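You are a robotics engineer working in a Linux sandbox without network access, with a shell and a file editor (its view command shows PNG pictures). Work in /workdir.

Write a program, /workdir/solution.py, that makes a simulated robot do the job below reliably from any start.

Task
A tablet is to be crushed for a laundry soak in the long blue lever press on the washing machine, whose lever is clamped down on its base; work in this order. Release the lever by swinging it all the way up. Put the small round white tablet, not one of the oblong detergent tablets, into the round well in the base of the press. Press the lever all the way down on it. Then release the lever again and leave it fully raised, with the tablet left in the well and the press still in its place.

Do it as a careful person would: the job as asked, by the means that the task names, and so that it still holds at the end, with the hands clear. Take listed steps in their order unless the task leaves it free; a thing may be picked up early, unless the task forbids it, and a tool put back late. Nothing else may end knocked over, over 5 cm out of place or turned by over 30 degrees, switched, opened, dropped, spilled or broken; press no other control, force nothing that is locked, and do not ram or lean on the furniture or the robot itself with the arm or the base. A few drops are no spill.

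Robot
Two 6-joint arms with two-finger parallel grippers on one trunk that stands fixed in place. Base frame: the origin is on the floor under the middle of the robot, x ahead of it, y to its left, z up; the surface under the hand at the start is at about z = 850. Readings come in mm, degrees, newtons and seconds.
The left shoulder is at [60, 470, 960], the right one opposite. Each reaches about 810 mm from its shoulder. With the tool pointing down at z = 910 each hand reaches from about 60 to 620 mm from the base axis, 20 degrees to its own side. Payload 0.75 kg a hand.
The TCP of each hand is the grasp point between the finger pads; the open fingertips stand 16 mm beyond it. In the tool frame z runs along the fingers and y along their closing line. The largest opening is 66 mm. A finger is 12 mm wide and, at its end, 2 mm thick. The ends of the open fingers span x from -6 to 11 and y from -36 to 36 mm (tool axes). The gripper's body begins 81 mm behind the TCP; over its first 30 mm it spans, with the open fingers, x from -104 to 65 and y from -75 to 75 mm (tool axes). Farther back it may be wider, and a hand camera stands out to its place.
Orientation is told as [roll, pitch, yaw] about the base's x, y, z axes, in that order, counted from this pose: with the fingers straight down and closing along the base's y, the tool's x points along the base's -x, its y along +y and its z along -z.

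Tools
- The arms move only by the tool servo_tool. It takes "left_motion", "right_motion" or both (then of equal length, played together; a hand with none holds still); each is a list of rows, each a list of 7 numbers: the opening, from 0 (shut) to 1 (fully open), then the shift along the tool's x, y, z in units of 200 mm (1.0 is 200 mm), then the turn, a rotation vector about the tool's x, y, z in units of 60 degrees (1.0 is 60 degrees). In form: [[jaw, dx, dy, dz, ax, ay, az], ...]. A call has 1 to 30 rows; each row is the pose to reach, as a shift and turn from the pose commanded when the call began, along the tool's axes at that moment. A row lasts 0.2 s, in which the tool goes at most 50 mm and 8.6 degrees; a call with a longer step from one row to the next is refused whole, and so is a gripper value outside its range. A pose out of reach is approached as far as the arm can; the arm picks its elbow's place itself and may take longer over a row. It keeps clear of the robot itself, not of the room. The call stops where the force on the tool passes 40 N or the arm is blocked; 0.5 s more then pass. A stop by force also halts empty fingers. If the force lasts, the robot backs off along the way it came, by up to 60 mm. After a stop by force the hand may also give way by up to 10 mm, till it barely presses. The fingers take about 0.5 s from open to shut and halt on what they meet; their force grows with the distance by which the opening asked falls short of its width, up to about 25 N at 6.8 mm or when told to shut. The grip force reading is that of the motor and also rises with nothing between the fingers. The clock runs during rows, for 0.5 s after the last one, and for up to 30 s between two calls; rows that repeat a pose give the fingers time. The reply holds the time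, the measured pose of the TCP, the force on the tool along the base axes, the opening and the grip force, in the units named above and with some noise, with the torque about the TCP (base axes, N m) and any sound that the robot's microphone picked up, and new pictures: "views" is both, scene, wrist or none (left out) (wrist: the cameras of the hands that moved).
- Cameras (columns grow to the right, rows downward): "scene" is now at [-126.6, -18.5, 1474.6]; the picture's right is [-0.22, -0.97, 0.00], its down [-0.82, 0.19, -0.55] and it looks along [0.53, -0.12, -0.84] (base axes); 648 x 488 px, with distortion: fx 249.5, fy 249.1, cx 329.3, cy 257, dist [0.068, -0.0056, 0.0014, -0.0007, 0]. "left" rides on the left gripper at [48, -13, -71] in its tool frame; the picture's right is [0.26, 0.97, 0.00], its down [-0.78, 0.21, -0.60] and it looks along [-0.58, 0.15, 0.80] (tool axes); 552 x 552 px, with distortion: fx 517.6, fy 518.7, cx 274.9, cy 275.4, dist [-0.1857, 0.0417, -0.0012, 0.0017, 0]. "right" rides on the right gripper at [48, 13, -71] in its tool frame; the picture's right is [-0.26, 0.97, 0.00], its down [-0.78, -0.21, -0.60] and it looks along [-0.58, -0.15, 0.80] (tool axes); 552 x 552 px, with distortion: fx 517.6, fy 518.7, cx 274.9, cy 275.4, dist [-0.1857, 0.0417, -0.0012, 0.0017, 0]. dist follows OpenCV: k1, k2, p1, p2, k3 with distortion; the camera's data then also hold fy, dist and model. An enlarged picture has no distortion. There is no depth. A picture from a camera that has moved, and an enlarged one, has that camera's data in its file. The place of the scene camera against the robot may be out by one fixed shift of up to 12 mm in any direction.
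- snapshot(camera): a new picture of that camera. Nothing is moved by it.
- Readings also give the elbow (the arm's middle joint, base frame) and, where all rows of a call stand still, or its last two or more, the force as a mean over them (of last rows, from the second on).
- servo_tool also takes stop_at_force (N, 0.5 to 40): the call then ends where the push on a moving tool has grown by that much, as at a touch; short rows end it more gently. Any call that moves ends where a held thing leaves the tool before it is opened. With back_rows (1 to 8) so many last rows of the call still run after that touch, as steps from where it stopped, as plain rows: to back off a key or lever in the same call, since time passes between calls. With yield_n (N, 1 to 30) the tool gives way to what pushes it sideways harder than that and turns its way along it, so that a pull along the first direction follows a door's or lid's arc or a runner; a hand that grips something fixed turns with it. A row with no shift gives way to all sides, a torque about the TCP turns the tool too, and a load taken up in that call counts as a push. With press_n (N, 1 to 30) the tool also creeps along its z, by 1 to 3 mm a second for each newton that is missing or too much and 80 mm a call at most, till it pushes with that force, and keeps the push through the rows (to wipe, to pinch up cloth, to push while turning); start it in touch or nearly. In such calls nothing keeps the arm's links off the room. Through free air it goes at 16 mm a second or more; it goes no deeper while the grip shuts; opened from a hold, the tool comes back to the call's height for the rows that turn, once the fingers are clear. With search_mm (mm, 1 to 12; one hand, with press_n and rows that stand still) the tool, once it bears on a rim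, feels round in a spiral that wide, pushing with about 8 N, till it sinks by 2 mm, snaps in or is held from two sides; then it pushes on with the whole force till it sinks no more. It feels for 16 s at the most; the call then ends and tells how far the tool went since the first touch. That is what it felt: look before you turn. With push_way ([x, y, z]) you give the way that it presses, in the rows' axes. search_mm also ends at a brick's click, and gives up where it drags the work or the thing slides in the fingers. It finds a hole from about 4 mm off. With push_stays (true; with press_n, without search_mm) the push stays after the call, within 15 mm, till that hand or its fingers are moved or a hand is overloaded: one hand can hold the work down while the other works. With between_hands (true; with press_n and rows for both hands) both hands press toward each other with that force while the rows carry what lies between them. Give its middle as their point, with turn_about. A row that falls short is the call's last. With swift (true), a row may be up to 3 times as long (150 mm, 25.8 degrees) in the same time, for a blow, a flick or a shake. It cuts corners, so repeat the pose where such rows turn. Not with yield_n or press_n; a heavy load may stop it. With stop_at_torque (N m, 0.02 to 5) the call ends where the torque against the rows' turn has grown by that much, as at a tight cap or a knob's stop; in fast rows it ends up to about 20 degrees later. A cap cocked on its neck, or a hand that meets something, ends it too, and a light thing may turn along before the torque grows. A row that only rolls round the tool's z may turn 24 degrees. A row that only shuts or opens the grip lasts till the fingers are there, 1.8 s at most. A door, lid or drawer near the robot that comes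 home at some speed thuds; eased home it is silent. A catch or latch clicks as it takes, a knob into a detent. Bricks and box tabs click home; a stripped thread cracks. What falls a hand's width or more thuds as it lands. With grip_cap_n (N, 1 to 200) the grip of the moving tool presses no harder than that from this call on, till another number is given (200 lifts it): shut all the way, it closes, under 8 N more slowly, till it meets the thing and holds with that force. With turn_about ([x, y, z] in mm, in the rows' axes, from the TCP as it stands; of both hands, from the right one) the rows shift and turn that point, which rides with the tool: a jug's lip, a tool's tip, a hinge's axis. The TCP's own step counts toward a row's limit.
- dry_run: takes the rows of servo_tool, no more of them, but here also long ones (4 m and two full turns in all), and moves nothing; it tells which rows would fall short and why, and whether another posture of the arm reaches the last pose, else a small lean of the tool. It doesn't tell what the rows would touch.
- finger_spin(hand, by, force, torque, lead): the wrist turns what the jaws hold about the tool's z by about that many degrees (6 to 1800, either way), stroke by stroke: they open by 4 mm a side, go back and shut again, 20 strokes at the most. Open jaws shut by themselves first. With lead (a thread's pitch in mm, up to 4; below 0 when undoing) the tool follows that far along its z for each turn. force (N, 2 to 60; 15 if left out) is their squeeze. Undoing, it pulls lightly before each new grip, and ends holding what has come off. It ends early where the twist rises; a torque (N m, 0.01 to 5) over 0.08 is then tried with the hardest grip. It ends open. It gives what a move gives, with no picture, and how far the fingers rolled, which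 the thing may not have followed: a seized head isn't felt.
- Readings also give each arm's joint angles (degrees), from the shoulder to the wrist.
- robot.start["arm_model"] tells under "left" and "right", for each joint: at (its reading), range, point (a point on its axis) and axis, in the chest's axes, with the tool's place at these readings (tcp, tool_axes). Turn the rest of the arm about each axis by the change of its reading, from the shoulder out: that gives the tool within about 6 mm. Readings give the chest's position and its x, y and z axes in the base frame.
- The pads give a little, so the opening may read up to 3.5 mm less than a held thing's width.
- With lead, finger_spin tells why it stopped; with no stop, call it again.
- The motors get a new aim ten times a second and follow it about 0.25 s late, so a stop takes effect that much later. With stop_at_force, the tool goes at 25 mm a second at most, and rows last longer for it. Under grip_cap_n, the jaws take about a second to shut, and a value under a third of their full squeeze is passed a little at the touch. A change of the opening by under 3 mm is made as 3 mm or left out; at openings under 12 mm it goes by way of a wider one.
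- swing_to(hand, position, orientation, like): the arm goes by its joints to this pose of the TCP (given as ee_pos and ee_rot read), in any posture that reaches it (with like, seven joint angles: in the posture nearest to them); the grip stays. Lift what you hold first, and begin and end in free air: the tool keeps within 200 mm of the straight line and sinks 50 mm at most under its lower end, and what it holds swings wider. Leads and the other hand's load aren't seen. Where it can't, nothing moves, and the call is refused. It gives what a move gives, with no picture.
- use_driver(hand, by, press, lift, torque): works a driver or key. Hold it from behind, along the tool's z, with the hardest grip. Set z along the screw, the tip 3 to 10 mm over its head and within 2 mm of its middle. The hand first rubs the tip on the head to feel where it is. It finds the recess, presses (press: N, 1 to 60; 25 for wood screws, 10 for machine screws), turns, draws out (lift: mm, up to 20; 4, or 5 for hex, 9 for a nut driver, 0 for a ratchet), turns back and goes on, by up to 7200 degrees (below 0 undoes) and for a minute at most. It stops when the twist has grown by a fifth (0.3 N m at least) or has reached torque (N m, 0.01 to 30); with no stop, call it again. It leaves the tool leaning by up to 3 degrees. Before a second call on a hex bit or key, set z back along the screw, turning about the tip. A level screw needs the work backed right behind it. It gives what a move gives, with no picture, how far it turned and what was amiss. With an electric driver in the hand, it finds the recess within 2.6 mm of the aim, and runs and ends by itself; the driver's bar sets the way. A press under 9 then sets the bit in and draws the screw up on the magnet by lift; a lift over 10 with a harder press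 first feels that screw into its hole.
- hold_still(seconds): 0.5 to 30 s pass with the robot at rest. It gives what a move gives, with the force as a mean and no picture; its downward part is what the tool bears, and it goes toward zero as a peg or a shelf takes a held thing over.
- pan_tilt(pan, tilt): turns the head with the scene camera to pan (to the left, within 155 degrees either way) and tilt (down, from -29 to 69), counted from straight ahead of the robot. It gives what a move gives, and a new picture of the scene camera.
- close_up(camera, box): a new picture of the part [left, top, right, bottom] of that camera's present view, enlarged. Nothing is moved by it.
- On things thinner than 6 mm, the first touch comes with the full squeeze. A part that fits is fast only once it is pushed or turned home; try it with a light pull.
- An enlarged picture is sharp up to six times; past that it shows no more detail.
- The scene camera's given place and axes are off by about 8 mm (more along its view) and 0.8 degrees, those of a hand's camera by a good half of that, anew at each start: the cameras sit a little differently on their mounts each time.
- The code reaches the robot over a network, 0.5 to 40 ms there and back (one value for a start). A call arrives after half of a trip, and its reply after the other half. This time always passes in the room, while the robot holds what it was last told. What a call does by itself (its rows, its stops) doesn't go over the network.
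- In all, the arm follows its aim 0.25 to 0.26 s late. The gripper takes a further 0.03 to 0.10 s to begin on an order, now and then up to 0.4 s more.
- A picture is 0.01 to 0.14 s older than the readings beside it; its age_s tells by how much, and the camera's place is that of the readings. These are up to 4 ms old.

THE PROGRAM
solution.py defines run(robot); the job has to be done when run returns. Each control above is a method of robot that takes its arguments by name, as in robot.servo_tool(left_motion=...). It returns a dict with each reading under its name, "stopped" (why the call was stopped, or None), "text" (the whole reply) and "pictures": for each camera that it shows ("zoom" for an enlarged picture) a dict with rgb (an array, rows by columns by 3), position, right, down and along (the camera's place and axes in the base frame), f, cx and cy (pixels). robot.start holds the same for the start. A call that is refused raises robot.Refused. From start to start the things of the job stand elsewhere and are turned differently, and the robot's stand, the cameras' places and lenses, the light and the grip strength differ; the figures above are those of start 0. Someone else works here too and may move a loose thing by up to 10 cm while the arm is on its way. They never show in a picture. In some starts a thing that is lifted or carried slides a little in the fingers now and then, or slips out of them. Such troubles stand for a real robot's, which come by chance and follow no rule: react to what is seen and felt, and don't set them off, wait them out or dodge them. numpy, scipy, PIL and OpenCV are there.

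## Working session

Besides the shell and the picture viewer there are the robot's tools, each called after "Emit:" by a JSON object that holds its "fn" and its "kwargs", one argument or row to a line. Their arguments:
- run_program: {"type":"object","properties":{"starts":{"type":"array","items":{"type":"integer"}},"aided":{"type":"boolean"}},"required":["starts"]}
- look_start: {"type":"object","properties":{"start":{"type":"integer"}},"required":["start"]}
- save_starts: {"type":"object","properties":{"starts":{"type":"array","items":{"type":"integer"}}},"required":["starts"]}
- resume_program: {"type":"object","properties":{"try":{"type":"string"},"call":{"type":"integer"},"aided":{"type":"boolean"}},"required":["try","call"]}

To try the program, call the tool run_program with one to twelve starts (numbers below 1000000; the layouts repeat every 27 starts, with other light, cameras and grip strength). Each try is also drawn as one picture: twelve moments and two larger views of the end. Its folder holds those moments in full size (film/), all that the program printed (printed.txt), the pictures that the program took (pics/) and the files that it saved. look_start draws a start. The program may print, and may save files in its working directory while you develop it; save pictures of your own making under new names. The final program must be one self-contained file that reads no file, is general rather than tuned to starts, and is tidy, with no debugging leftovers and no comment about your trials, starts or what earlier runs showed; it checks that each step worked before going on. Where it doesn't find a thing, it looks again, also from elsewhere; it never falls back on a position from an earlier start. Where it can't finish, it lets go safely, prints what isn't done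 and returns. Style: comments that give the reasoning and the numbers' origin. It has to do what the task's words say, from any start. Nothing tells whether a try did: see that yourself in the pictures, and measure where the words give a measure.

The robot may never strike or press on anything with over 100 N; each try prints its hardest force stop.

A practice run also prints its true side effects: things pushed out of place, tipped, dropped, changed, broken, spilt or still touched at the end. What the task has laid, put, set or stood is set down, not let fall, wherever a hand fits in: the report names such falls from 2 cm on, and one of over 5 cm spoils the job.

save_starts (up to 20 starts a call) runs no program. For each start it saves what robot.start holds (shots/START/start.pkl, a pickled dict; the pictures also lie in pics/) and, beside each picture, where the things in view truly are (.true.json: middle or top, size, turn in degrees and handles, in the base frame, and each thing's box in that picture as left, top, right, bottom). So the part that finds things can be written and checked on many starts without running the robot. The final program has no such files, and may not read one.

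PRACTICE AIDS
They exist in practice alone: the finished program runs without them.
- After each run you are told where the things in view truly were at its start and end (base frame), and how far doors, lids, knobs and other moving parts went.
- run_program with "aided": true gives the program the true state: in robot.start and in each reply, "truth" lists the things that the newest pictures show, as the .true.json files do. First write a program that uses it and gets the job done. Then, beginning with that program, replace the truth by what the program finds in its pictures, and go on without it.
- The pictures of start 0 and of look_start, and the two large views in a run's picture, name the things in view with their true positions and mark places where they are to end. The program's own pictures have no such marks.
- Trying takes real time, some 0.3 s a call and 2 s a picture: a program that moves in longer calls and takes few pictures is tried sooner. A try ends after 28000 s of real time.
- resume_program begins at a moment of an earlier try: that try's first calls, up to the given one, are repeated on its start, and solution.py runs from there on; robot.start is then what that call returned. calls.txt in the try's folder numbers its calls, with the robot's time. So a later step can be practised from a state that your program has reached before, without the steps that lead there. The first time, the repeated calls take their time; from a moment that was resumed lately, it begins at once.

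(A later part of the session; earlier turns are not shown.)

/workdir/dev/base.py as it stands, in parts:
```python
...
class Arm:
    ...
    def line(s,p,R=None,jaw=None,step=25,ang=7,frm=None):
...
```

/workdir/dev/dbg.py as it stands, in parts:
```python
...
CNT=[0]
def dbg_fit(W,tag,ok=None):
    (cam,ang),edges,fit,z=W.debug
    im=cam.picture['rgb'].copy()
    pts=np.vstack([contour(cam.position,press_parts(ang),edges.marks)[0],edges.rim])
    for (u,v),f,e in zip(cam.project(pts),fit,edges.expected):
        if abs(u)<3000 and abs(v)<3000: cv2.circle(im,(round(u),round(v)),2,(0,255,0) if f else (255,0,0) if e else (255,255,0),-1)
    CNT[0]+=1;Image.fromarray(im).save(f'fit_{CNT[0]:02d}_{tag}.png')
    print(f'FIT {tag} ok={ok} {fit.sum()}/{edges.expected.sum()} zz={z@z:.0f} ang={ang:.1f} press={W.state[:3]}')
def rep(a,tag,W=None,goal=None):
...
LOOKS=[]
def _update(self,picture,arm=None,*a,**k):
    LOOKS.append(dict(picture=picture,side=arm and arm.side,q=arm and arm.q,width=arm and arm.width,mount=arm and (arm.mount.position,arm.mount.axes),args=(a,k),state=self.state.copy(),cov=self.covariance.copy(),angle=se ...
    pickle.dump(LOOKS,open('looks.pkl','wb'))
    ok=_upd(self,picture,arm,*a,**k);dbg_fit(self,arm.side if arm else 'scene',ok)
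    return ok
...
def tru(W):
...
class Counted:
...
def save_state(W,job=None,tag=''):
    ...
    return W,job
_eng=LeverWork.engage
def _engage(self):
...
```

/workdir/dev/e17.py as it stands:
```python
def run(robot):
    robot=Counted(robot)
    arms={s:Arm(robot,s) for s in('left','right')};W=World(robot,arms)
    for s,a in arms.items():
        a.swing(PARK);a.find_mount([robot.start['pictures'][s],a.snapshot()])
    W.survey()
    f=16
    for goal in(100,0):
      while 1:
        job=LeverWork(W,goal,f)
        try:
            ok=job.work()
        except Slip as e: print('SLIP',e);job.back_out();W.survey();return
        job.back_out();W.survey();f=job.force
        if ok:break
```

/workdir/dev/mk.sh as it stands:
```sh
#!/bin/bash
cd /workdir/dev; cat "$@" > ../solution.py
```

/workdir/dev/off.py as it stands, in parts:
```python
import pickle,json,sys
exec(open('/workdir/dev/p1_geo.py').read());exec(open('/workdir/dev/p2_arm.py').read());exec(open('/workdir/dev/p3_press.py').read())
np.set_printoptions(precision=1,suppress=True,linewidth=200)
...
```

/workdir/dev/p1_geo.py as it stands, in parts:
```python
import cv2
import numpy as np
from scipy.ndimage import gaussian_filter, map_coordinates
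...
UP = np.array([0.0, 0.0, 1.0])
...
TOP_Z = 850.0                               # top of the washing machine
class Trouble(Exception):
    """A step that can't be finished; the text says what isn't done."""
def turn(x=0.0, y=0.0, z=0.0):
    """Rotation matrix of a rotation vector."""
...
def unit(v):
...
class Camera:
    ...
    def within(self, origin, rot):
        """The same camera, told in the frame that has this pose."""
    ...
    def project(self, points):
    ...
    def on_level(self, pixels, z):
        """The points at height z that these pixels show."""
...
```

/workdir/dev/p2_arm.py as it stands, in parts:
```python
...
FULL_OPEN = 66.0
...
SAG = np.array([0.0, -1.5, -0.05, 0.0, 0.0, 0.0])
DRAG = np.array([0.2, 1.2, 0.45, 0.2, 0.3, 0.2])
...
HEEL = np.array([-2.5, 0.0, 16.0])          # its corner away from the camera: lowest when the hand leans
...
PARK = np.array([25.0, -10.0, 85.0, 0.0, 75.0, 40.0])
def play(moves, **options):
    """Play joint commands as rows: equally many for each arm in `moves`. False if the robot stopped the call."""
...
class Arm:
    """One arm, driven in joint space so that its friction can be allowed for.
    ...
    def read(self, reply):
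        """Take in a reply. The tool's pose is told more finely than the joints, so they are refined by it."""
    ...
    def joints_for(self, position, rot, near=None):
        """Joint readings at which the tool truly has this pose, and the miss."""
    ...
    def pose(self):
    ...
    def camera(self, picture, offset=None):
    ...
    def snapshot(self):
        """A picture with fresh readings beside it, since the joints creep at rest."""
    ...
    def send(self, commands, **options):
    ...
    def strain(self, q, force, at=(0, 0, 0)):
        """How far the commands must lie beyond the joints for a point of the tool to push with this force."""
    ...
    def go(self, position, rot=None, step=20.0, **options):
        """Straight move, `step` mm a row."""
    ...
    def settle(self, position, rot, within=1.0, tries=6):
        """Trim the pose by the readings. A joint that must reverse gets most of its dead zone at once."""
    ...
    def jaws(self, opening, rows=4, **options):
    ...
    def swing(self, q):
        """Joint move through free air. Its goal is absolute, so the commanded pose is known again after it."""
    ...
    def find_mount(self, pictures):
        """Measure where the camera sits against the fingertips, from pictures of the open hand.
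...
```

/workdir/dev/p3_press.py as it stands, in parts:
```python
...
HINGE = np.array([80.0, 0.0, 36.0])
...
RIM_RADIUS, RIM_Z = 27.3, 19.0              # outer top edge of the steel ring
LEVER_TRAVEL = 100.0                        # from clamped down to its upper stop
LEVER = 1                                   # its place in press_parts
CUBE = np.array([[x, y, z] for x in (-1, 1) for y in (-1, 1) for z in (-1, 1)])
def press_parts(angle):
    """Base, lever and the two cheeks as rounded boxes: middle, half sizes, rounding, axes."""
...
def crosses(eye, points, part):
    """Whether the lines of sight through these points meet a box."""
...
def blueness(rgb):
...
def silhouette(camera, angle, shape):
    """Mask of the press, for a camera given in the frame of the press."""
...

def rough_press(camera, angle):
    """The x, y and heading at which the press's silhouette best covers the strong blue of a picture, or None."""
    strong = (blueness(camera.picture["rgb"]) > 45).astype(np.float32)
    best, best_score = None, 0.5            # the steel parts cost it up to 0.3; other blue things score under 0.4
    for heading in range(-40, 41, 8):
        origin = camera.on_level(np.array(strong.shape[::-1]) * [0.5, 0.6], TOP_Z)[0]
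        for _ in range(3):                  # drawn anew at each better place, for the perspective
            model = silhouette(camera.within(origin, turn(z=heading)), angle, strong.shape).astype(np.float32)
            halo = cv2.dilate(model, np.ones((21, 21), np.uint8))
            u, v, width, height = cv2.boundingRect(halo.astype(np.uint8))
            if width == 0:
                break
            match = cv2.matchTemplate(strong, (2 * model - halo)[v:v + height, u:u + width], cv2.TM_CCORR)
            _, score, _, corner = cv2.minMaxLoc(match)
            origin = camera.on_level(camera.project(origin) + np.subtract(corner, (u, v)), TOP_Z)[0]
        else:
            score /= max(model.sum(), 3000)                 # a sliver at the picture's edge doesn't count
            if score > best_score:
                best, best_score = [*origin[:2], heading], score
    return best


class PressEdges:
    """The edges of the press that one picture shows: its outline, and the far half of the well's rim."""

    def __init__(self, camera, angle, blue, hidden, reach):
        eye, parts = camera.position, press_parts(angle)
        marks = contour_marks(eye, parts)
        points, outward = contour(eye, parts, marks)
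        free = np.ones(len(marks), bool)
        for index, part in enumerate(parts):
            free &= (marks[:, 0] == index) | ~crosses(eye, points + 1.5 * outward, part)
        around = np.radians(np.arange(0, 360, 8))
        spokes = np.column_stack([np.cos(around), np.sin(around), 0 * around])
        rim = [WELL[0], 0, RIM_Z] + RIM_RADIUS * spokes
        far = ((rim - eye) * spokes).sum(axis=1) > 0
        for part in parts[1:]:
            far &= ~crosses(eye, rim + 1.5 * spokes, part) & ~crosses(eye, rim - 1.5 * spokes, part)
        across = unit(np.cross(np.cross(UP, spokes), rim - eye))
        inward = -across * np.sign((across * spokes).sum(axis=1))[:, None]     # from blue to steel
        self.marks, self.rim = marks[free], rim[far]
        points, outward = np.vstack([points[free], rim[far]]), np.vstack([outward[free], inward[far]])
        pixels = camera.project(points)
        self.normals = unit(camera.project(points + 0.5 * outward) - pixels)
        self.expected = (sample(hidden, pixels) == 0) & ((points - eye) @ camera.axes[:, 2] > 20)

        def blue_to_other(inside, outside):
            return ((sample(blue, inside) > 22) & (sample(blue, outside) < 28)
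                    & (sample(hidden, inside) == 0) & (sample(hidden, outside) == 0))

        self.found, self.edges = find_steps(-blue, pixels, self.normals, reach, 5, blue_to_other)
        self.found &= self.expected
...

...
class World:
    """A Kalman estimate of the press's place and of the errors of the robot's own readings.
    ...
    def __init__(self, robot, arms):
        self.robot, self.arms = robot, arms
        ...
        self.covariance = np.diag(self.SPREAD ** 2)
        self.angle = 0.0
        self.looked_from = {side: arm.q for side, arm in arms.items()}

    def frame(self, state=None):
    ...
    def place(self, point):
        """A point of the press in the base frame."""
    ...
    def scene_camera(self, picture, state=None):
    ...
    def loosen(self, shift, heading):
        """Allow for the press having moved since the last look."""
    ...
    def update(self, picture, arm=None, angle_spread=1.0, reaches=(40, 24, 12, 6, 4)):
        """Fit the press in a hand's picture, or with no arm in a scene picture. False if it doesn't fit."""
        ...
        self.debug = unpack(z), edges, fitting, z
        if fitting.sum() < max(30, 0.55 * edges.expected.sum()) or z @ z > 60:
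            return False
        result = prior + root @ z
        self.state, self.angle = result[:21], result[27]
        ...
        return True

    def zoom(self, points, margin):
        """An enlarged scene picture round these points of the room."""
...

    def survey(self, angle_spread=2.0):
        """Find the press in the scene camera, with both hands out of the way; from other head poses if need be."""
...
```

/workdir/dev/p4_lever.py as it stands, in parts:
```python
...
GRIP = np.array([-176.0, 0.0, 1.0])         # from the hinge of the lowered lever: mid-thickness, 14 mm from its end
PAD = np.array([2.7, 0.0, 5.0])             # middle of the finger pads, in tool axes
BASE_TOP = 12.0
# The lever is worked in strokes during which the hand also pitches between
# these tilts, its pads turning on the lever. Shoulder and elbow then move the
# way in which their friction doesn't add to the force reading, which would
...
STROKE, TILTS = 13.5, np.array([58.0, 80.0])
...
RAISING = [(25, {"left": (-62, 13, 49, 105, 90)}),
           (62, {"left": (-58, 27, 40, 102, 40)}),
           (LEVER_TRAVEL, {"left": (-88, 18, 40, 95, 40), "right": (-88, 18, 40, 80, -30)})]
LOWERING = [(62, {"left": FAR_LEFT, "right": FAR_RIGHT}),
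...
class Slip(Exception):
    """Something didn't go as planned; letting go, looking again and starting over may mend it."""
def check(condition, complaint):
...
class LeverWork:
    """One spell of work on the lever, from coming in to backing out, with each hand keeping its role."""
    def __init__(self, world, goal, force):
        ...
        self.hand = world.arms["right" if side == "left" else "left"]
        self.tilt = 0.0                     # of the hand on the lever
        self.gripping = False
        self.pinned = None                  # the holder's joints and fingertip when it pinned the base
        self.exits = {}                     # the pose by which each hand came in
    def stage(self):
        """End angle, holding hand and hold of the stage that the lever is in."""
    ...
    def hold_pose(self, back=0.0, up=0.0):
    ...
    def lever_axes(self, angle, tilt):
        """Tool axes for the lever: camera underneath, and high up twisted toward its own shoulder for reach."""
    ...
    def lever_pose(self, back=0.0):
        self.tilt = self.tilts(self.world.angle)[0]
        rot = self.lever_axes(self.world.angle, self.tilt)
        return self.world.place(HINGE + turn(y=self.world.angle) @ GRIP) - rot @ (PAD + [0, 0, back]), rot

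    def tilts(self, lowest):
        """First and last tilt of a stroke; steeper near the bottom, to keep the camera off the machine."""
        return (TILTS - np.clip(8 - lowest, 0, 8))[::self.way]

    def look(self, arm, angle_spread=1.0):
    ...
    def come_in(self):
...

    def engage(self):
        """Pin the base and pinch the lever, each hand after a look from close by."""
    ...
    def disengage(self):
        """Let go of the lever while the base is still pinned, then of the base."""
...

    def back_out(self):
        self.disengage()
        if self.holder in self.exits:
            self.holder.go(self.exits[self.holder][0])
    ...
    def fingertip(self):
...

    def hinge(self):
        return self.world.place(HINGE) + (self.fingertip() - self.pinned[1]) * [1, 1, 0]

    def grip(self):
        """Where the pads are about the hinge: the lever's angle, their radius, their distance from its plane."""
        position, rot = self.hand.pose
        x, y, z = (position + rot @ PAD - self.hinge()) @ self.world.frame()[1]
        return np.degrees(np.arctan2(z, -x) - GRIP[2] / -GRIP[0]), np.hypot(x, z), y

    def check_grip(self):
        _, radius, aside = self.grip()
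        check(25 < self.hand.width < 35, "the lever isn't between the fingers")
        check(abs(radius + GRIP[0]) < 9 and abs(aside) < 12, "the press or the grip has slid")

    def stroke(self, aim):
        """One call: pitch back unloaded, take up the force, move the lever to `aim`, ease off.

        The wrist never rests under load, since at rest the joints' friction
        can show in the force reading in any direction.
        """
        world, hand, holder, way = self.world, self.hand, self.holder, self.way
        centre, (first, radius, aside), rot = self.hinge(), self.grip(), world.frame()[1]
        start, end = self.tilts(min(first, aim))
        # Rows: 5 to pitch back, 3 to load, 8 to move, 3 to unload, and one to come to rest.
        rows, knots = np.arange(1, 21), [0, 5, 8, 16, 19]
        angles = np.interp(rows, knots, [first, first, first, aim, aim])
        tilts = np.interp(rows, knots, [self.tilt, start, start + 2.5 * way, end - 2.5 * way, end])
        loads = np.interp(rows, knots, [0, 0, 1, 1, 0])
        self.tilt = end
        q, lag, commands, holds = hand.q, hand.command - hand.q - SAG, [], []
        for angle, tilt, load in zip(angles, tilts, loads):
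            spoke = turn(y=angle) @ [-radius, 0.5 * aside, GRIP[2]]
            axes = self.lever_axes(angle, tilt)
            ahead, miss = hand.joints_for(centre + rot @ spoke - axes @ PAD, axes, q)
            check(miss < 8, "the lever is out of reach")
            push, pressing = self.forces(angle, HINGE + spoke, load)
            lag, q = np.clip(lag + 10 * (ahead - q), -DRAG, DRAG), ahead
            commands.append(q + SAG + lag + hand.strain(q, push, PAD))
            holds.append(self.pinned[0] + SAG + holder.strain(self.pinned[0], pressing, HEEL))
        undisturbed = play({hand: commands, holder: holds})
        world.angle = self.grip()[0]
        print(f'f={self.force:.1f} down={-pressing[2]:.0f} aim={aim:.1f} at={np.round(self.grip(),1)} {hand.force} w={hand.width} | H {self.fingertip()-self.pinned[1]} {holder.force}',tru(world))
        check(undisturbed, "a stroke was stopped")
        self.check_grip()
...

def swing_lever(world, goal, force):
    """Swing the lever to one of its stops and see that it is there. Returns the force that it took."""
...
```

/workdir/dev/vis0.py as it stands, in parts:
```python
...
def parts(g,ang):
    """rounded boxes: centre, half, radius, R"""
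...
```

```bash
cd /workdir/dev; cp p4_lever.py p4_old2.py; python3 - <<'E'
s=open('p4_lever.py').read()
a=s.index('    def engage(self):');b=s.index('    def back_out(self):')
s=s[:a]+'''    def face_lever(self):
        """Stand off the lever's end with open jaws, and see where it is."""
        self.hand.opening = FULL_OPEN
        check(self.hand.go(*self.lever_pose(back=50)), "the way to the lever is blocked")
        self.look(self.hand, angle_spread=3)

    def pin(self):
        holder = self.holder
        holder.opening = FULL_OPEN          # shut, the fingers fill the picture
        for back in (80, 42):
            check(holder.go(*self.hold_pose(back)), "the way to the base is blocked")
            self.look(holder)
        holder.jaws(0, rows=2)
        check(holder.go(*self.hold_pose(up=6), step=10), "the way to the base is blocked")
        holder.settle(*self.hold_pose(up=6), within=1.5)
        check(holder.go(*self.hold_pose(up=-2), step=4), "the base was met too early")
        holder.send([holder.q + SAG + holder.strain(holder.q, -RESTING * UP, HEEL)] * 2)
        self.pinned = holder.q
        check(abs(self.fingertip()[2] - TOP_Z - BASE_TOP) < 6, "the fingertip isn't on the base")

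    def unpin(self):
        holder = self.holder
        if self.pinned is not None:
            self.pinned = None
            holder.send([holder.q + SAG] * 2)
            holder.go(holder.pose[0] + 8 * UP)
            holder.go(holder.pose[0] - 70 * holder.pose[1][:, 2])

    def pinch(self):
        hand = self.hand
        hand.opening, self.gripping = 46, True              # 8 mm either side of the lever
        check(hand.go(*self.lever_pose(), step=10), "the fingers met the lever")
        hand.settle(*self.lever_pose(), within=1.2)
        hand.jaws(0)
        check(25 < hand.width < 35, "the lever isn't between the fingers")

    def let_go(self):
        hand = self.hand
        if self.gripping:
            self.gripping = False
            hand.jaws(50)
            hand.go(hand.pose[0] - 50 * hand.pose[1][:, 2])

'''+s[b:]
s=s.replace("        self.disengage()\n        if self.holder in","        self.let_go()\n        self.unpin()\n        if self.holder in")
a=s.index('    def hinge(self):');b=s.index('def swing_lever')
s=s[:a]+'''    def grip(self):
        """Where the pads are about the hinge: the lever's angle, their radius, their distance from its plane."""
        position, rot = self.hand.pose
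        x, y, z = (position + rot @ PAD - self.world.place(HINGE)) @ self.world.frame()[1]
        return np.degrees(np.arctan2(z, -x) - self.spot[2] / -self.spot[0]), np.hypot(x, z), y

    def stroke(self, aim):
        """One call: take up the force, move the lever to `aim`, ease off.

        The wrist never rests under load, since at rest the joints' friction
        can show in the force reading in any direction.
        """
        world, hand, holder, way = self.world, self.hand, self.holder, self.way
        centre, (first, radius, aside), rot = world.place(HINGE), self.grip(), world.frame()[1]
        self.pinned, tip = holder.q, self.fingertip()
        start, end = self.tilts()
        # Rows: 3 to load, 8 to move, 3 to unload, and one to come to rest.
        rows, knots = np.arange(1, 16), [0, 3, 11, 14]
        angles = np.interp(rows, knots, [first, first, aim, aim])
        tilts = np.interp(rows, knots, [start, start + 2.5 * way, end - 2.5 * way, end])
        loads = np.interp(rows, knots, [0, 1, 1, 0])
        q, lag, commands, holds = hand.q, hand.command - hand.q - SAG, [], []
        for angle, tilt, load in zip(angles, tilts, loads):
            spoke = turn(y=angle) @ [-radius, aside, self.spot[2]]
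            axes = self.lever_axes(angle, tilt)
            ahead, miss = hand.joints_for(centre + rot @ spoke - axes @ PAD, axes, q)
            check(miss < 8, "the lever is out of reach")
            push, pressing = self.forces(angle, HINGE + spoke, load)
            lag, q = np.clip(lag + 10 * (ahead - q), -DRAG, DRAG), ahead
            commands.append(q + SAG + lag + hand.strain(q, push, PAD))
            holds.append(self.pinned + SAG + holder.strain(self.pinned, pressing, HEEL))
        undisturbed = play({hand: commands, holder: holds})
        world.state[:2] += (self.fingertip() - tip)[:2]     # the press goes with the fingertip
        world.loosen(2, 1.5)
        world.angle = self.grip()[0]
        print(f'f={self.force:.1f} {np.round(self.forces(angle,HINGE+spoke,1)[1])} {first:.1f}>{aim:.1f} at={np.round(self.grip(),1)} w={hand.width} | H {self.fingertip()-tip} {holder.force}',tru(world))
        check(undisturbed, "a stroke was stopped")
        # The arm gives about 1.2 N for each degree that the lever stays behind.
        behind = way * (np.clip(aim, 0, LEVER_TRAVEL) - world.angle)
        self.force = np.clip(self.force + 1.1 * behind, 3, 34)

    def forces(self, angle, pads, load):
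        """The forces with which the two hands are to push, at this share of the lever's load."""
        way, (x, y, *_), rot = self.way, self.hold, self.world.frame()[1]
        # A high lever that is pulled down tips the press most; leaning on the hinge offsets that.
        lean = np.interp(angle, [50, 80], [0, 0.35]) if way < 0 else 0
        push = self.force * turn(y=angle) @ [lean, 0, way]
        # The hold balances the moment about the end of the base, less the press's own 0.4 N m.
        tipping = way * np.cross(pads - [way * 100, 0, 0], push)[1] - 400
        down = np.clip(max(tipping / (100 - way * x) + 2, 1.6 * abs(push[0])), 18, MOST_DOWN)
        borne = down + 4 - push[2]
        # Off the middle line it also rolls the press; a side pull keeps the base's load within 20 mm of that line.
        push[1] = -self.holder.sign * np.clip((y * down - 20 * borne) / pads[2], 0, 6)
        # The fingertip pushes back only with what the machine's top doesn't take, or it would skid.
        back = -way * np.clip(abs(push[0]) - 0.35 * borne, 0, 0.45 * down) * rot[:, 0]
        # Along its reach the holding arm is stiff anyhow; a little preload keeps that part of its reading near zero.
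        across = unit(np.cross(UP, self.fingertip() - self.holder.shoulder))
        pressing = -down * UP + (back @ across) * across + PRELOAD * (way > 0) * np.cross(across, UP)
        return load * rot @ push, load * pressing - (1 - load) * RESTING * UP

    def work(self):
        """Stroke by stroke until the lever is at its stop (True) or the hands must change roles (False)."""
        world = self.world
        self.come_in()
        self.face_lever()
        for _ in range(14):
            end, side, hold = self.stage()
            if side != self.holder.side:
                return False
            if self.pinned is None or hold != self.hold or np.linalg.norm(self.holder.pose[0] - self.hold_pose()[0]) > 7:
                self.unpin()
                self.hold = hold
                self.pin()
            left = self.way * (end - world.angle)
            last = end == self.goal and left < STROKE
            self.pinch()
            # The last stroke aims 4 degrees past the stop, to be sure of meeting it.
            self.stroke(end + 4 * self.way if last else world.angle + self.way * left / np.ceil(left / STROKE))
            self.let_go()
            self.face_lever()
            if last and self.way * (end - world.angle) < 3:
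                return True
        raise Slip("the lever hardly moves")


'''+s[b:]
s=s.replace('''        self.tilt = 0.0                     # of the hand on the lever
''','''        self.spot = GRIP - [0, 0, 2 * self.way]             # the pads creep some 4 mm in a stroke
''')
s=s.replace("# the holder's joints and fingertip when it pinned the base","# the holder's joints, while it pins the base")
s=s.replace('''        self.tilt = self.tilts(self.world.angle)[0]
        rot = self.lever_axes(self.world.angle, self.tilt)
        return self.world.place(HINGE + turn(y=self.world.angle) @ GRIP)''','''        rot = self.lever_axes(self.world.angle, self.tilts()[0])
        return self.world.place(HINGE + turn(y=self.world.angle) @ self.spot)''')
s=s.replace("def tilts(self, lowest):","def tilts(self):").replace("        return (TILTS - np.clip(8 - lowest, 0, 8))[::self.way]","        lowest = self.world.angle - STROKE * (self.way < 0)\n        return (TILTS - np.clip(8 - lowest, 0, 8))[::self.way]")
s=s.replace("BASE_TOP = 12.0\n","BASE_TOP = 12.0\nRESTING, MOST_DOWN, PRELOAD = 14.0, 29.0, 3.0\n")
s=s.replace('(62, {"left": (-58, 27, 40, 102, 40)})','(57, {"left": (-58, 27, 40, 102, 40)})').replace("(-88, 18, 40,","(-82, 14, 40,")
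open('p4_lever.py','w').write(s)

s=open('p3_press.py').read()
s=s.replace('''        if fitting.sum() < max(30, 0.55 * edges.expected.sum()) or z @ z > 60:
            return False
''','''        if (fitting.sum() < max(30, 0.55 * edges.expected.sum()) or z @ z > 60
                or fitting[edges.on_lever].sum() < 0.5 * edges.expected[edges.on_lever].sum() - 3):
            return False
''')
a=s.index('def rough_press');b=s.index('class PressEdges')
s=s[:a]+'''def rough_press(camera, angles):
    """The x, y, heading and lever angle at which the silhouette best covers the strong blue of a picture, or None."""
    strong = (blueness(camera.picture["rgb"]) > 45).astype(np.float32)
    best, best_score = None, 0.5            # the steel parts cost it up to 0.3; other blue things score under 0.4
    for heading, angle in product(range(-40, 41, 8), angles):
        origin = camera.on_level(np.array(strong.shape[::-1]) * [0.5, 0.6], TOP_Z)[0]
        for _ in range(3):                  # drawn anew at each better place, for the perspective
            model = silhouette(camera.within(origin, turn(z=heading)), angle, strong.shape).astype(np.float32)
            halo = cv2.dilate(model, np.ones((21, 21), np.uint8))
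            u, v, width, height = cv2.boundingRect(halo.astype(np.uint8))
            if width == 0:
                break
            match = cv2.matchTemplate(strong, (2 * model - halo)[v:v + height, u:u + width], cv2.TM_CCORR)
            _, score, _, corner = cv2.minMaxLoc(match)
            origin = camera.on_level(camera.project(origin) + np.subtract(corner, (u, v)), TOP_Z)[0]
        else:
            score /= max(model.sum(), 3000)                 # a sliver at the picture's edge doesn't count
            if score > best_score:
                best, best_score = [*origin[:2], heading, angle], score
    return best


'''+s[b:]
a=s.index('    def survey(')
s=s[:a]+'''    def survey(self):
        """Find the press in the scene camera, with both hands out of the way; from other head poses if need be."""
        wide = [[x, y, TOP_Z + z] for x in (250, 680) for y in (-200, 200) for z in (0, 150)]
        angles, angle_spread = [self.angle], 3.0
        for pan, tilt in ((0, 45), (0, 45), (20, 35), (-20, 55)):
            self.overview = self.robot.pan_tilt(pan=pan, tilt=tilt)["pictures"]["scene"]
            found = rough_press(self.scene_camera(self.zoom(wide, 0)), angles)
            if found is not None:
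                if np.linalg.norm(found[:2] - self.state[:2]) > 15 or abs(found[2] - self.state[2]) > 8:
                    self.state[self.PRESS] = found[:3]
                    self.loosen(20, 6)
                self.loosen(8, 3)
                self.angle = found[3]
                corners = [self.place(middle + axes @ (corner * half))
                           for middle, half, _, axes in press_parts(self.angle) for corner in CUBE]
                if self.update(self.zoom(corners, 14), angle_spread=angle_spread):
                    return
            angles, angle_spread = np.arange(0, LEVER_TRAVEL + 1, 10), 8.0
        raise Trouble("the press isn't to be seen")
'''
open('p3_press.py','w').write(s)
s=open('p1_geo.py').read()
s=s.replace("import cv2\n","from itertools import product\n\nimport cv2\n",1)
open('p1_geo.py','w').write(s)

s=open('dbg.py').read()
a=s.index('_eng=LeverWork.engage')
s=s[:a]+'''_pin=LeverWork.pin
def _pin2(self):
    save_state(self.world,self,'pre-pin');_pin(self)
LeverWork.pin=_pin2
'''
s=s.replace("    print(f'FIT {tag} ok={ok} {fit.sum()}/{edges.expected.sum()} zz={z@z:.0f} ang={ang:.1f} press={W.state[:3]}')","    print(f'  {CNT[0]}{tag[0]}{\"\" if ok else \" BAD\"} {fit.sum()}/{edges.expected.sum()} z{z@z:.0f} a{ang:.1f} {W.state[:3]}',end=';' if ok else '\\n')")
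s=s.replace("    pickle.dump(LOOKS,open('looks.pkl','wb'))\n","    pickle.dump(LOOKS.pop(),open(f'look_{CNT[0]+1:02d}.pkl','wb'))\n")
open('dbg.py','w').write(s)
E
./mk.sh p1_geo.py p2_arm.py p3_press.py p4_lever.py dbg.py e17.py; python3 -c "import ast;ast.parse(open('../solution.py').read())"
```

```text
(no output)
```

Emit:
{"fn": "run_program", "kwargs": {
  "starts": [1],
  "aided": true
}}

```text
start 1: the program ran to its end; ended at 254 s after 177 calls; force stops 0; side effects: none; picture: runs/029_start1/film.png
truly, at the start (base frame, mm): crusher lever middle [437.0, -5.0, 885.0], turned to 0.0 degrees (shut -100.0, open 0.0); tablet middle [430.0, -125.0, 879.0], turned 90.0 degrees; pill crusher top [470.0, -5.0, 863.0], turned -90.0 degrees; gall soap bar middle [430.0, -125.0, 863.0], turned 90.0 degrees; button middle [450.0, 95.0, 852.0], turned 90.0 degrees; pill crusher middle [440.0, -5.0, 872.0], turned -90.0 degrees; washing machine program dial middle [299.0, -115.0, 776.0], turned to -0.0 degrees (shut 0.0, open 315.0); washing machine soap drawer middle [390.0, 66.0, 770.0], slid to 0.0 (shut 0.0, open 200.0); dosing cup middle [600.0, 135.0, 880.0], turned 90.0 degrees; tumble dryer start button middle [287.0, 255.0, 760.0], slid to -0.0 (shut 0.0, open 2.0); washing machine power button middle [307.0, -270.0, 760.0], slid to -0.0 (shut 0.0, open 2.0); sponge middle [500.0, -330.0, 866.0]; bottle cap middle [700.0, 15.0, 1063.0], turned -90.0 degrees; cleaning cloth middle [468.0, 352.0, 853.0], its own corners [[579.0, 238.0, 854.0], [584.0, 455.0, 853.0], [364.0, 462.0, 854.0], [359.0, 244.0, 853.0]], 100% lying open
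truly, at the end (base frame, mm): crusher lever middle [496.0, 27.0, 965.0], turned to -73.0 degrees (shut -100.0, open 0.0); tablet middle [430.0, -125.0, 879.0], turned 90.0 degrees; pill crusher top [471.0, 21.0, 863.0], turned -76.0 degrees; sponge middle [500.0, -330.0, 866.0]; cleaning cloth middle [468.0, 352.0, 853.0], its own corners [[579.0, 238.0, 854.0], [584.0, 455.0, 853.0], [364.0, 462.0, 854.0], [359.0, 244.0, 853.0]], 100% lying open; gall soap bar middle [430.0, -125.0, 863.0], turned 90.0 degrees; button middle [450.0, 95.0, 852.0], turned 90.0 degrees; dosing cup middle [600.0, 135.0, 880.0], turned 90.0 degrees; spray bottle trigger middle [807.0, -268.0, 1075.0], turned to -0.0 degrees (shut 0.0, open 20.0); bottle cap middle [700.0, 15.0, 1063.0], turned -90.0 degrees; detergent tablet middle [699.0, -235.0, 861.0], turned 102.0 degrees; pill crusher middle [442.0, 13.0, 872.0], turned -76.0 degrees; washing machine power button middle [307.0, -270.0, 760.0], slid to -0.0 (shut 0.0, open 2.0); tumble dryer start button middle [287.0, 255.0, 760.0], slid to -0.0 (shut 0.0, open 2.0); washing machine start button middle [307.0, -375.0, 760.0], slid to -0.0 (shut 0.0, open 2.0); tumble dryer power button middle [287.0, 360.0, 760.0], slid to -0.0 (shut 0.0, open 2.0)
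truly, parts that move: crusher lever turns from -100 (shut) to 0 (open) degrees: 0 at the start, -73.2 to 0 on the way, -73 at the end; washing machine program dial turns from 0 (shut) to 315 (open) degrees: -0 at the start, -0 to -0 on the way, -0 at the end; washing machine soap drawer slides from 0 (shut) to 200 (open) mm: 0 at the start, 0 to 0 on the way, 0 at the end; tumble dryer start button slides from 0 (shut) to 2 (open) mm: -0 at the start, -0 to -0 on the way, -0 at the end; washing machine power button slides from 0 (shut) to 2 (open) mm: -0 at the start, -0 to -0 on the way, -0 at the end; tumble dryer power button slides from 0 (shut) to 2 (open) mm: -0 at the start, -0 to -0 on the way, -0 at the end; washing machine start button slides from 0 (shut) to 2 (open) mm: -0 at the start, -0 to -0 on the way, -0 at the end; spray bottle trigger turns from 0 (shut) to 20 (open) degrees: -0 at the start, -0 to -0 on the way, -0 at the end
  1s 171/171 z6 a-0.4 [438.3 -13.2  -0.3];  2r 157/165 z1 a-0.7 [436.7  -9.3  -0.5];  3r 181/193 z6 a0.1 [438.4  -8.1  -0.2];[state 12 pre-pin]   4l 111/118 z1 a-0.0 [437.4  -6.2   0.1];  5l 71/102 z2 a0.2 [436.3  -5.5   0.2];f=16.0 [  1.  -3. -20.] 0.2>12.6 at=[ 10.7 175.9  -3. ] w=29.4 | H [-0.2  1.5  0. ] [ 1.3 -2.6 14.5] L-10.3 P[441.0, -5.0, 872.0]/2.0/0
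  6r 179/237 z3 a10.5 [437.9  -4.7   2. ];[state 34 pre-pin]   7l 150/163 z3 a10.1 [437.7  -4.5   2. ];  8l 122/177 z2 a10.0 [437.1  -3.9   2. ];f=18.1 [  0.  -4. -22.] 10.0>17.5 at=[ 17.2 175.5  -0.8] w=29.6 | H [-0.7  0.9  0. ] [-3.5 -0.7 13.5] L-15.8 P[440.0, -3.0, 872.0]/3.0/0
  9r 145/195 z4 a15.4 [434.4  -1.9   3.5];f=18.4 [ -1.  -4. -23.] 15.5>25.0 at=[ 25.  175.   -1.1] w=29.4 | H [-0.8  0.7 -0. ] [ 7.9 -9.8 14.5] L-24.5 P[440.0, -1.0, 872.0]/5.0/0
  10r 120/170 z4 a24.5 [434.7   0.1   5.4];[state 66 pre-pin]   11l 64/67 z1 a24.4 [434.5   0.5   5.5];  12l 51/56 z0 a24.4 [434.3   0.7   5.6];f=18.4 [ -3.  -5. -24.] 23.7>35.3 at=[ 34.7 175.1  -0. ] w=29.6 | H [-1.8 -0.6  0. ] [ 3.2 -8.1 13.8] L-33.9 P[439.0, 0.0, 872.0]/7.0/0
  13r 92/111 z4 a33.8 [433.7   2.5   7.7];f=19.0 [ -4.  -6. -25.] 33.6>45.4 at=[ 44.6 175.7   0.5] w=29.6 | H [-0.  -0.1 -0.2] [ 2.6 -5.5 13.5] L-43.9 P[439.0, 2.0, 872.0]/9.0/0
  14r 65/67 z3 a43.7 [434.    4.7   9.6];f=19.9 [ -5.  -7. -27.] 43.5>57.0 at=[ 56.3 175.9   1.9] w=29.6 | H [-1. -0.  0.] [ 0.8 -2.7 12.4] L-54.6 P[440.0, 5.0, 873.0]/12.0/0
  15r 49/50 z10 a54.1 [436.6   7.8  12.7];[state 118 pre-pin]   16l 59/60 z0 a54.1 [436.1   8.1  12.8];  17l 57/59 z1 a54.1 [435.9   8.3  12.9];f=20.6 [ -7.  -8. -29.] 53.7>65.6 at=[ 64.7 178.6   1.3] w=30.2 | H [ 0.1  2.  -0.1] [ 4.9 -5.7 11.4] L-63.0 P[442.0, 10.0, 872.0]/14.0/0
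  18r 38/41 z6 a63.2 [438.6  13.   15.2];f=21.6 [ -7.  -8. -29.] 62.5>75.5 at=[ 75.1 176.6  -0.7] w=31.2 | H [ 0.2  2.3 -0. ] [ 2.1 -2.7 13.9] L-73.2 P[442.0, 13.0, 872.0]/15.0/0
  19r 34/35 z2 a73.7 [439.5  16.4  15.7];  20s 225/247 z5 a74.5 [441.2  15.5  14.9];  21l 208/248 z4 a75.1 [436.7  20.1  14.7];  22l BAD 29/30 z0 a74.1 [436.7  20.1  14.7]
SLIP the press isn't where it was
  23s 226/247 z2 a74.7 [438.6  18.3  14.9];
```

```bash
cd /workdir; R=runs/029_start1; python3 mont.py /tmp/m.png 4 400 $R/fit_06_right.png $R/fit_10_right.png $R/fit_14_right.png $R/fit_17_left.png $R/fit_18_right.png $R/fit_19_right.png $R/fit_21_left.png $R/fit_22_left.png
```

```text
(no output)
```

View /tmp/m.png

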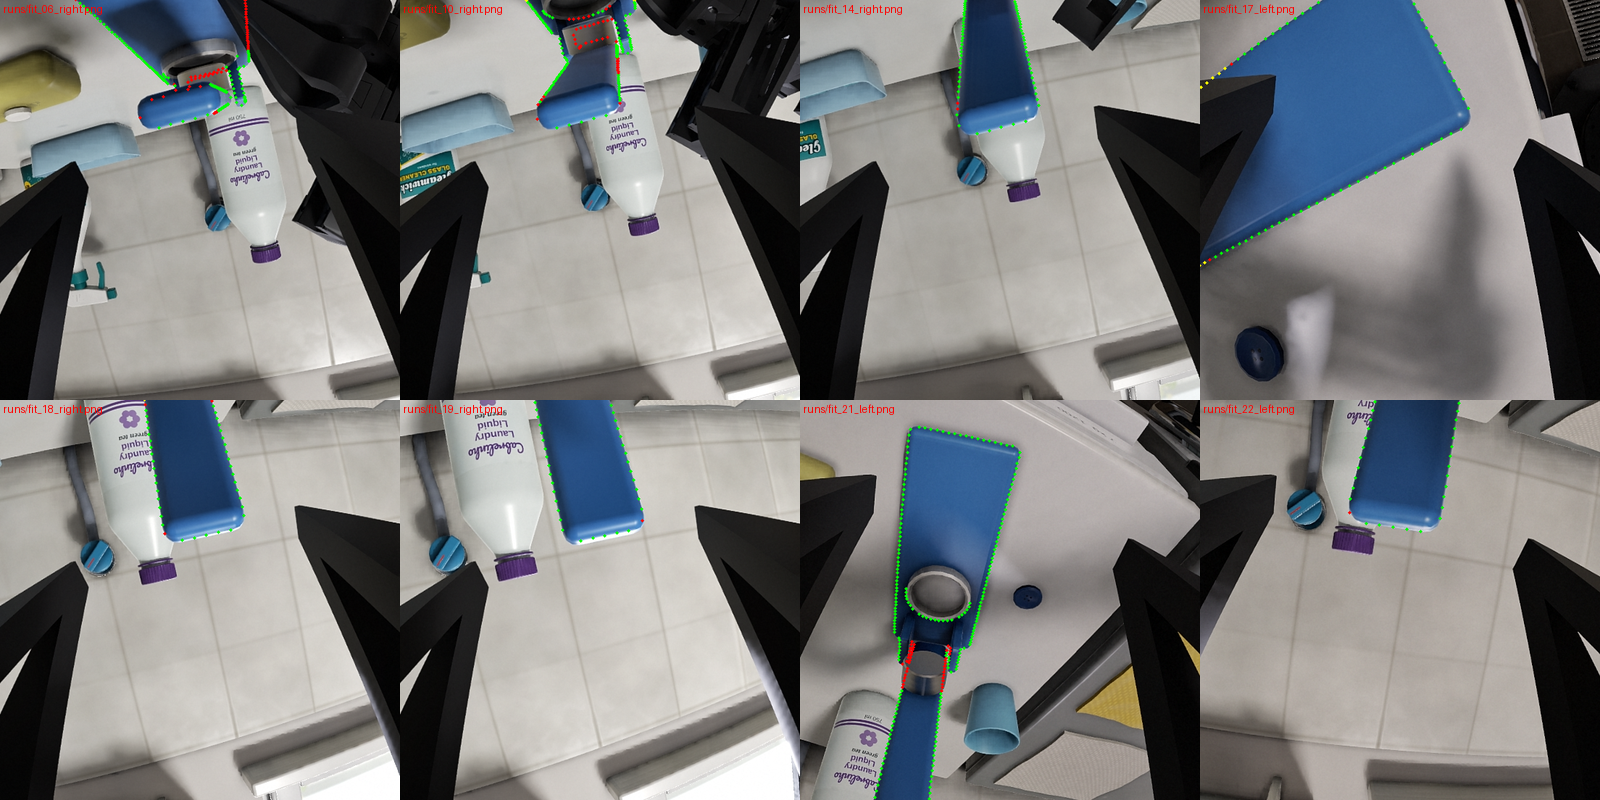

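```bash
cd /workdir/dev; python3 - <<'E'
s=open('p4_lever.py').read()
s=s.replace('''        q, lag, commands, holds = hand.q, hand.command - hand.q - SAG, [], []
        for angle, tilt, load in zip(angles, tilts, loads):
            spoke = turn(y=angle) @ [-radius, aside, self.spot[2]]
            axes = self.lever_axes(angle, tilt)
''','''        # Held off its middle line, the press turns by some 2 degrees a stroke unless the hand steers it back.
        astray = world.state[world.PRESS] - world.home
        veer = -np.clip(astray[1] + np.radians(astray[2]) * (HINGE[0] - radius * np.cos(np.radians(aim))), -4, 4)
        q, lag, commands, holds = hand.q, hand.command - hand.q - SAG, [], []
        for angle, tilt, load, steer in zip(angles, tilts, loads, np.minimum(rows / 4, 1)):
            spoke = turn(y=angle) @ [-radius, aside + veer * steer, self.spot[2]]
            axes = turn(z=-np.clip(astray[2], -4, 4) * steer) @ self.lever_axes(angle, tilt)
''')
s=s.replace("        self.pinned = holder.q\n","        self.pinned = holder.q\n        if self.world.home is None:\n            self.world.home = self.world.state[World.PRESS].copy()\n")
s=s.replace("14.0, 29.0, 3.0","14.0, 29.0, 6.0")
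s=s.replace("            if self.pinned is None or hold != self.hold or np.linalg.norm(self.holder.pose[0] - self.hold_pose()[0]) > 7:","            if self.pinned is None or hold != self.hold or np.hypot(*(self.holder.pose[0] - self.hold_pose()[0])[:2]) > 7:")
open('p4_lever.py','w').write(s)
s=open('p3_press.py').read()
s=s.replace("max(30, 0.55","max(20, 0.55")
s=s.replace("        self.angle = 0.0\n","        self.angle = 0.0\n        self.home = None                    # where the press stood when it was first touched\n")
s=s.replace('''        around = np.radians(np.arange(0, 360, 8))
''','''        ram = (HINGE + parts[LEVER][3] @ RAM, np.array([18, 18, 9.0]), 0, parts[LEVER][3])
        free &= ~crosses(eye, points, ram) | (np.linalg.norm(points - eye, axis=1) < np.linalg.norm(ram[0] - eye) - 20)
        around = np.radians(np.arange(0, 360, 8))
''').replace("for part in parts[1:]:","for part in parts[1:] + [ram]:")
s=s.replace("LEVER_TRAVEL = 100.0 ","RAM = np.array([-50.0, 0.0, -12.0])         # middle of the steel ram, from the hinge of the lowered lever\nLEVER_TRAVEL = 100.0 ")
open('p3_press.py','w').write(s)
E
./mk.sh p1_geo.py p2_arm.py p3_press.py p4_lever.py dbg.py e17.py; python3 -c "import ast;ast.parse(open('../solution.py').read())"
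```

```text
(no output)
```

Emit:
{"fn": "run_program", "kwargs": {
  "starts": [1],
  "aided": true
}}

```text
start 1: the program ran to its end; ended at 266 s after 195 calls; force stops 0; side effects: pill crusher was pushed out of place; picture: runs/030_start1/film.png
truly, at the start (base frame, mm): crusher lever middle [437.0, -5.0, 885.0], turned to 0.0 degrees (shut -100.0, open 0.0); tablet middle [430.0, -125.0, 879.0], turned 90.0 degrees; pill crusher top [470.0, -5.0, 863.0], turned -90.0 degrees; gall soap bar middle [430.0, -125.0, 863.0], turned 90.0 degrees; button middle [450.0, 95.0, 852.0], turned 90.0 degrees; pill crusher middle [440.0, -5.0, 872.0], turned -90.0 degrees; washing machine program dial middle [299.0, -115.0, 776.0], turned to -0.0 degrees (shut 0.0, open 315.0); washing machine soap drawer middle [390.0, 66.0, 770.0], slid to 0.0 (shut 0.0, open 200.0); dosing cup middle [600.0, 135.0, 880.0], turned 90.0 degrees; tumble dryer start button middle [287.0, 255.0, 760.0], slid to -0.0 (shut 0.0, open 2.0); washing machine power button middle [307.0, -270.0, 760.0], slid to -0.0 (shut 0.0, open 2.0); sponge middle [500.0, -330.0, 866.0]; bottle cap middle [700.0, 15.0, 1063.0], turned -90.0 degrees; cleaning cloth middle [468.0, 352.0, 853.0], its own corners [[579.0, 238.0, 854.0], [584.0, 455.0, 853.0], [364.0, 462.0, 854.0], [359.0, 244.0, 853.0]], 100% lying open
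truly, at the end (base frame, mm): crusher lever middle [551.0, 10.0, 965.0], turned to -72.5 degrees (shut -100.0, open 0.0); tablet middle [434.0, -143.0, 879.0], turned 87.0 degrees; pill crusher top [529.0, 0.0, 863.0], turned -67.0 degrees; sponge middle [500.0, -330.0, 866.0]; cleaning cloth middle [468.0, 352.0, 853.0], its own corners [[579.0, 238.0, 854.0], [584.0, 455.0, 853.0], [364.0, 462.0, 854.0], [359.0, 244.0, 853.0]], 100% lying open; gall soap bar middle [434.0, -144.0, 863.0], turned 87.0 degrees; button middle [450.0, 95.0, 852.0], turned 90.0 degrees; dosing cup middle [600.0, 135.0, 880.0], turned 90.0 degrees; spray bottle trigger middle [807.0, -268.0, 1075.0], turned to -0.0 degrees (shut 0.0, open 20.0); bottle cap middle [700.0, 15.0, 1063.0], turned -90.0 degrees; detergent tablet middle [699.0, -235.0, 861.0], turned 102.0 degrees; washing machine power button middle [307.0, -270.0, 760.0], slid to -0.0 (shut 0.0, open 2.0); washing machine start button middle [307.0, -375.0, 760.0], slid to -0.0 (shut 0.0, open 2.0); tumble dryer start button middle [287.0, 255.0, 760.0], slid to -0.0 (shut 0.0, open 2.0); tumble dryer power button middle [287.0, 360.0, 760.0], slid to -0.0 (shut 0.0, open 2.0); detergent tablet middle [699.0, -175.0, 861.0], turned 108.0 degrees
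truly, parts that move: crusher lever turns from -100 (shut) to 0 (open) degrees: 0 at the start, -72.5 to 0 on the way, -72.5 at the end; washing machine program dial turns from 0 (shut) to 315 (open) degrees: -0 at the start, -0 to -0 on the way, -0 at the end; washing machine soap drawer slides from 0 (shut) to 200 (open) mm: 0 at the start, 0 to 0 on the way, 0 at the end; tumble dryer start button slides from 0 (shut) to 2 (open) mm: -0 at the start, -0 to -0 on the way, -0 at the end; washing machine power button slides from 0 (shut) to 2 (open) mm: -0 at the start, -0 to -0 on the way, -0 at the end; tumble dryer power button slides from 0 (shut) to 2 (open) mm: -0 at the start, -0 to -0 on the way, -0 at the end; washing machine start button slides from 0 (shut) to 2 (open) mm: -0 at the start, -0 to -0 on the way, -0 at the end; spray bottle trigger turns from 0 (shut) to 20 (open) degrees: -0 at the start, -0 to -0 on the way, -0 at the end
   4l 111/113 z1 a0.0 [436.7  -6.5   0.1];  5l 71/97 z2 a0.3 [435.6  -5.7   0.2];f=16.0 [  3.  -5. -20.] 0.3>12.6 at=[ 11.1 174.9  -1.5] w=29.4 | H [-0.5  0.4  0.3] [ 6.3 -6.9 14.1] L-10.6 P[440.0, -4.0, 872.0]/2.0/0
  6r 153/195 z1 a10.7 [436.2  -5.1   1.8];f=17.7 [  2.  -6. -22.] 10.7>17.8 at=[ 17.1 176.6  -1.6] w=29.4 | H [ 0.9  1.5 -0.2] [ 8.  -7.5 14.1] L-16.3 P[442.0, -5.0, 872.0]/2.0/0
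  7r 142/158 z2 a15.9 [437.5  -4.6   2.4];f=18.5 [  1.  -7. -23.] 15.9>25.0 at=[ 25.1 174.   -1.4] w=29.4 | H [-0.2  1.3 -0.1] [-1.3  0.  13.9] L-24.4 P[445.0, -5.0, 872.0]/2.0/0
  8r 108/141 z2 a24.5 [439.7  -4.4   2.7];[state 53 pre-pin]   9l 64/65 z0 a24.2 [439.5  -4.1   2.8];  10l 50/57 z0 a24.2 [439.3  -4.    2.8];f=18.3 [ -1.  -8. -24.] 24.1>35.1 at=[ 34.1 175.9   0.6] w=29.4 | H [1.1 0.1 0.1] [ 7.5 -8.4 15.3] L-32.7 P[446.0, -5.0, 872.0]/2.0/0
  11r 65/88 z1 a32.8 [440.4  -3.1   2.7];f=19.5 [ -2.  -9. -26.] 32.8>44.9 at=[ 44.2 175.4  -0.8] w=29.6 | H [-0.2  1.3 -0.2] [ 12.5 -13.   11.9] L-43.2 P[446.0, -4.0, 872.0]/2.0/0
  12r 62/64 z1 a43.1 [439.5  -1.    2.9];f=20.3 [ -3.  -9. -27.] 42.8>50.0 at=[ 50.4 174.9  -1.6] w=29.6 | H [-3.  -1.6  0.2] [  9.5 -13.8  14. ] L-49.7 P[444.0, -6.0, 872.0]/2.0/0
  13r 52/56 z1 a49.5 [437.6  -2.7   3. ];f=19.9 [ -3. -10. -27.] 49.4>57.0 at=[ 56.3 174.8  -0.1] w=29.3 | H [ 1.  -0.8 -0.1] [  9.8 -10.9  14.8] L-55.1 P[446.0, -6.0, 873.0]/3.0/0
  14r 45/48 z3 a54.9 [441.   -2.6   4.1];[state 104 pre-pin]   15l 56/59 z1 a54.9 [442.   -3.5   3.8];  16l 55/56 z1 a54.9 [441.9  -3.6   3.7];f=20.7 [ -4. -10. -29.] 54.6>66.2 at=[ 64.9 173.9   0. ] w=29.8 | H [-0.8  0.7  0. ] [-2.9  0.7 10.7] L-62.2 P[450.0, -5.0, 872.0]/4.0/0
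  17r 39/41 z5 a63.0 [444.3  -1.9   5.6];[state 131 pre-pin]   18l 59/61 z4 a63.0 [445.9  -2.3   5.1];  19l 54/60 z0 a63.0 [446.   -2.4   5. ];f=22.1 [ -5. -11. -29.] 61.0>75.4 at=[ 73.  167.5   1.7] w=30.4 | H [0.4 0.3 0.2] [ 5.3 -8.3 12.7] L-69.0 P[461.0, -2.0, 872.0]/7.0/0
  20r 35/37 z15 a71.7 [451.4   0.3   7.7];f=24.7 [ -7. -11. -29.] 70.5>81.1 at=[ 84.9 164.7  -7.4] w=30.1 | H [-11.1   1.9 -12. ] [-2.3 -4.3  6.6] L-72.5 P[480.0, -6.0, 872.0]/14.0/0
  21r 25/32 z9 a85.1 [442.4   1.4   6.8];f=20.5 [ -3.  -9. -29.] 85.1>92.5 at=[ 92.2 168.6  -6. ] w=29.9 | H [-0.1 -0.  -0.1] [  8.  -16.    9.3] L-72.5 P[501.0, -12.0, 872.0]/23.0/0
  22r 20/34 z3 a91.2 [443.7   0.5   6.6];[state 184 pre-pin]   23l BAD 0/62 z0 a91.2 [443.7   0.5   6.6]
SLIP the press isn't where it was
  24s 231/233 z46 a73.9 [501.8 -10.9  23.8];
```

```bash
cd /workdir/dev; cat > e20.py <<'E'
def run(robot):
    robot=Counted(robot)
    arms={s:Arm(robot,s) for s in('left','right')};W=World(robot,arms)
    for s,a in arms.items():
        a.swing(PARK);a.find_mount([robot.start['pictures'][s],a.snapshot()])
    W.survey()
    job=LeverWork(W,100,17)
    try:
        job.come_in();job.face_lever();job.pin()
        for k in range(3):
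            job.pinch();job.stroke(W.angle+8.5);job.let_go();job.face_lever()
        print('F',job.force,job.hand.reply['right_gripper_force'],job.holder.reply['left_gripper_force'])
    except Slip as e:print('SLIP',e)
    robot.pan_tilt(pan=120,tilt=0)
E
./mk.sh p1_geo.py p2_arm.py p3_press.py p4_lever.py dbg.py e20.py; sed -i 's/^    print(f.  {CNT/    if not ok:print(f'"'"'  {CNT/' ../solution.py; grep -n "CNT\[0\]}{tag" ../solution.py
```

```text
892:    if not ok:print(f'  {CNT[0]}{tag[0]}{"" if ok else " BAD"} {fit.sum()}/{edges.expected.sum()} z{z@z:.0f} a{ang:.1f} {W.state[:3]}',end=';' if ok else '\n')
```

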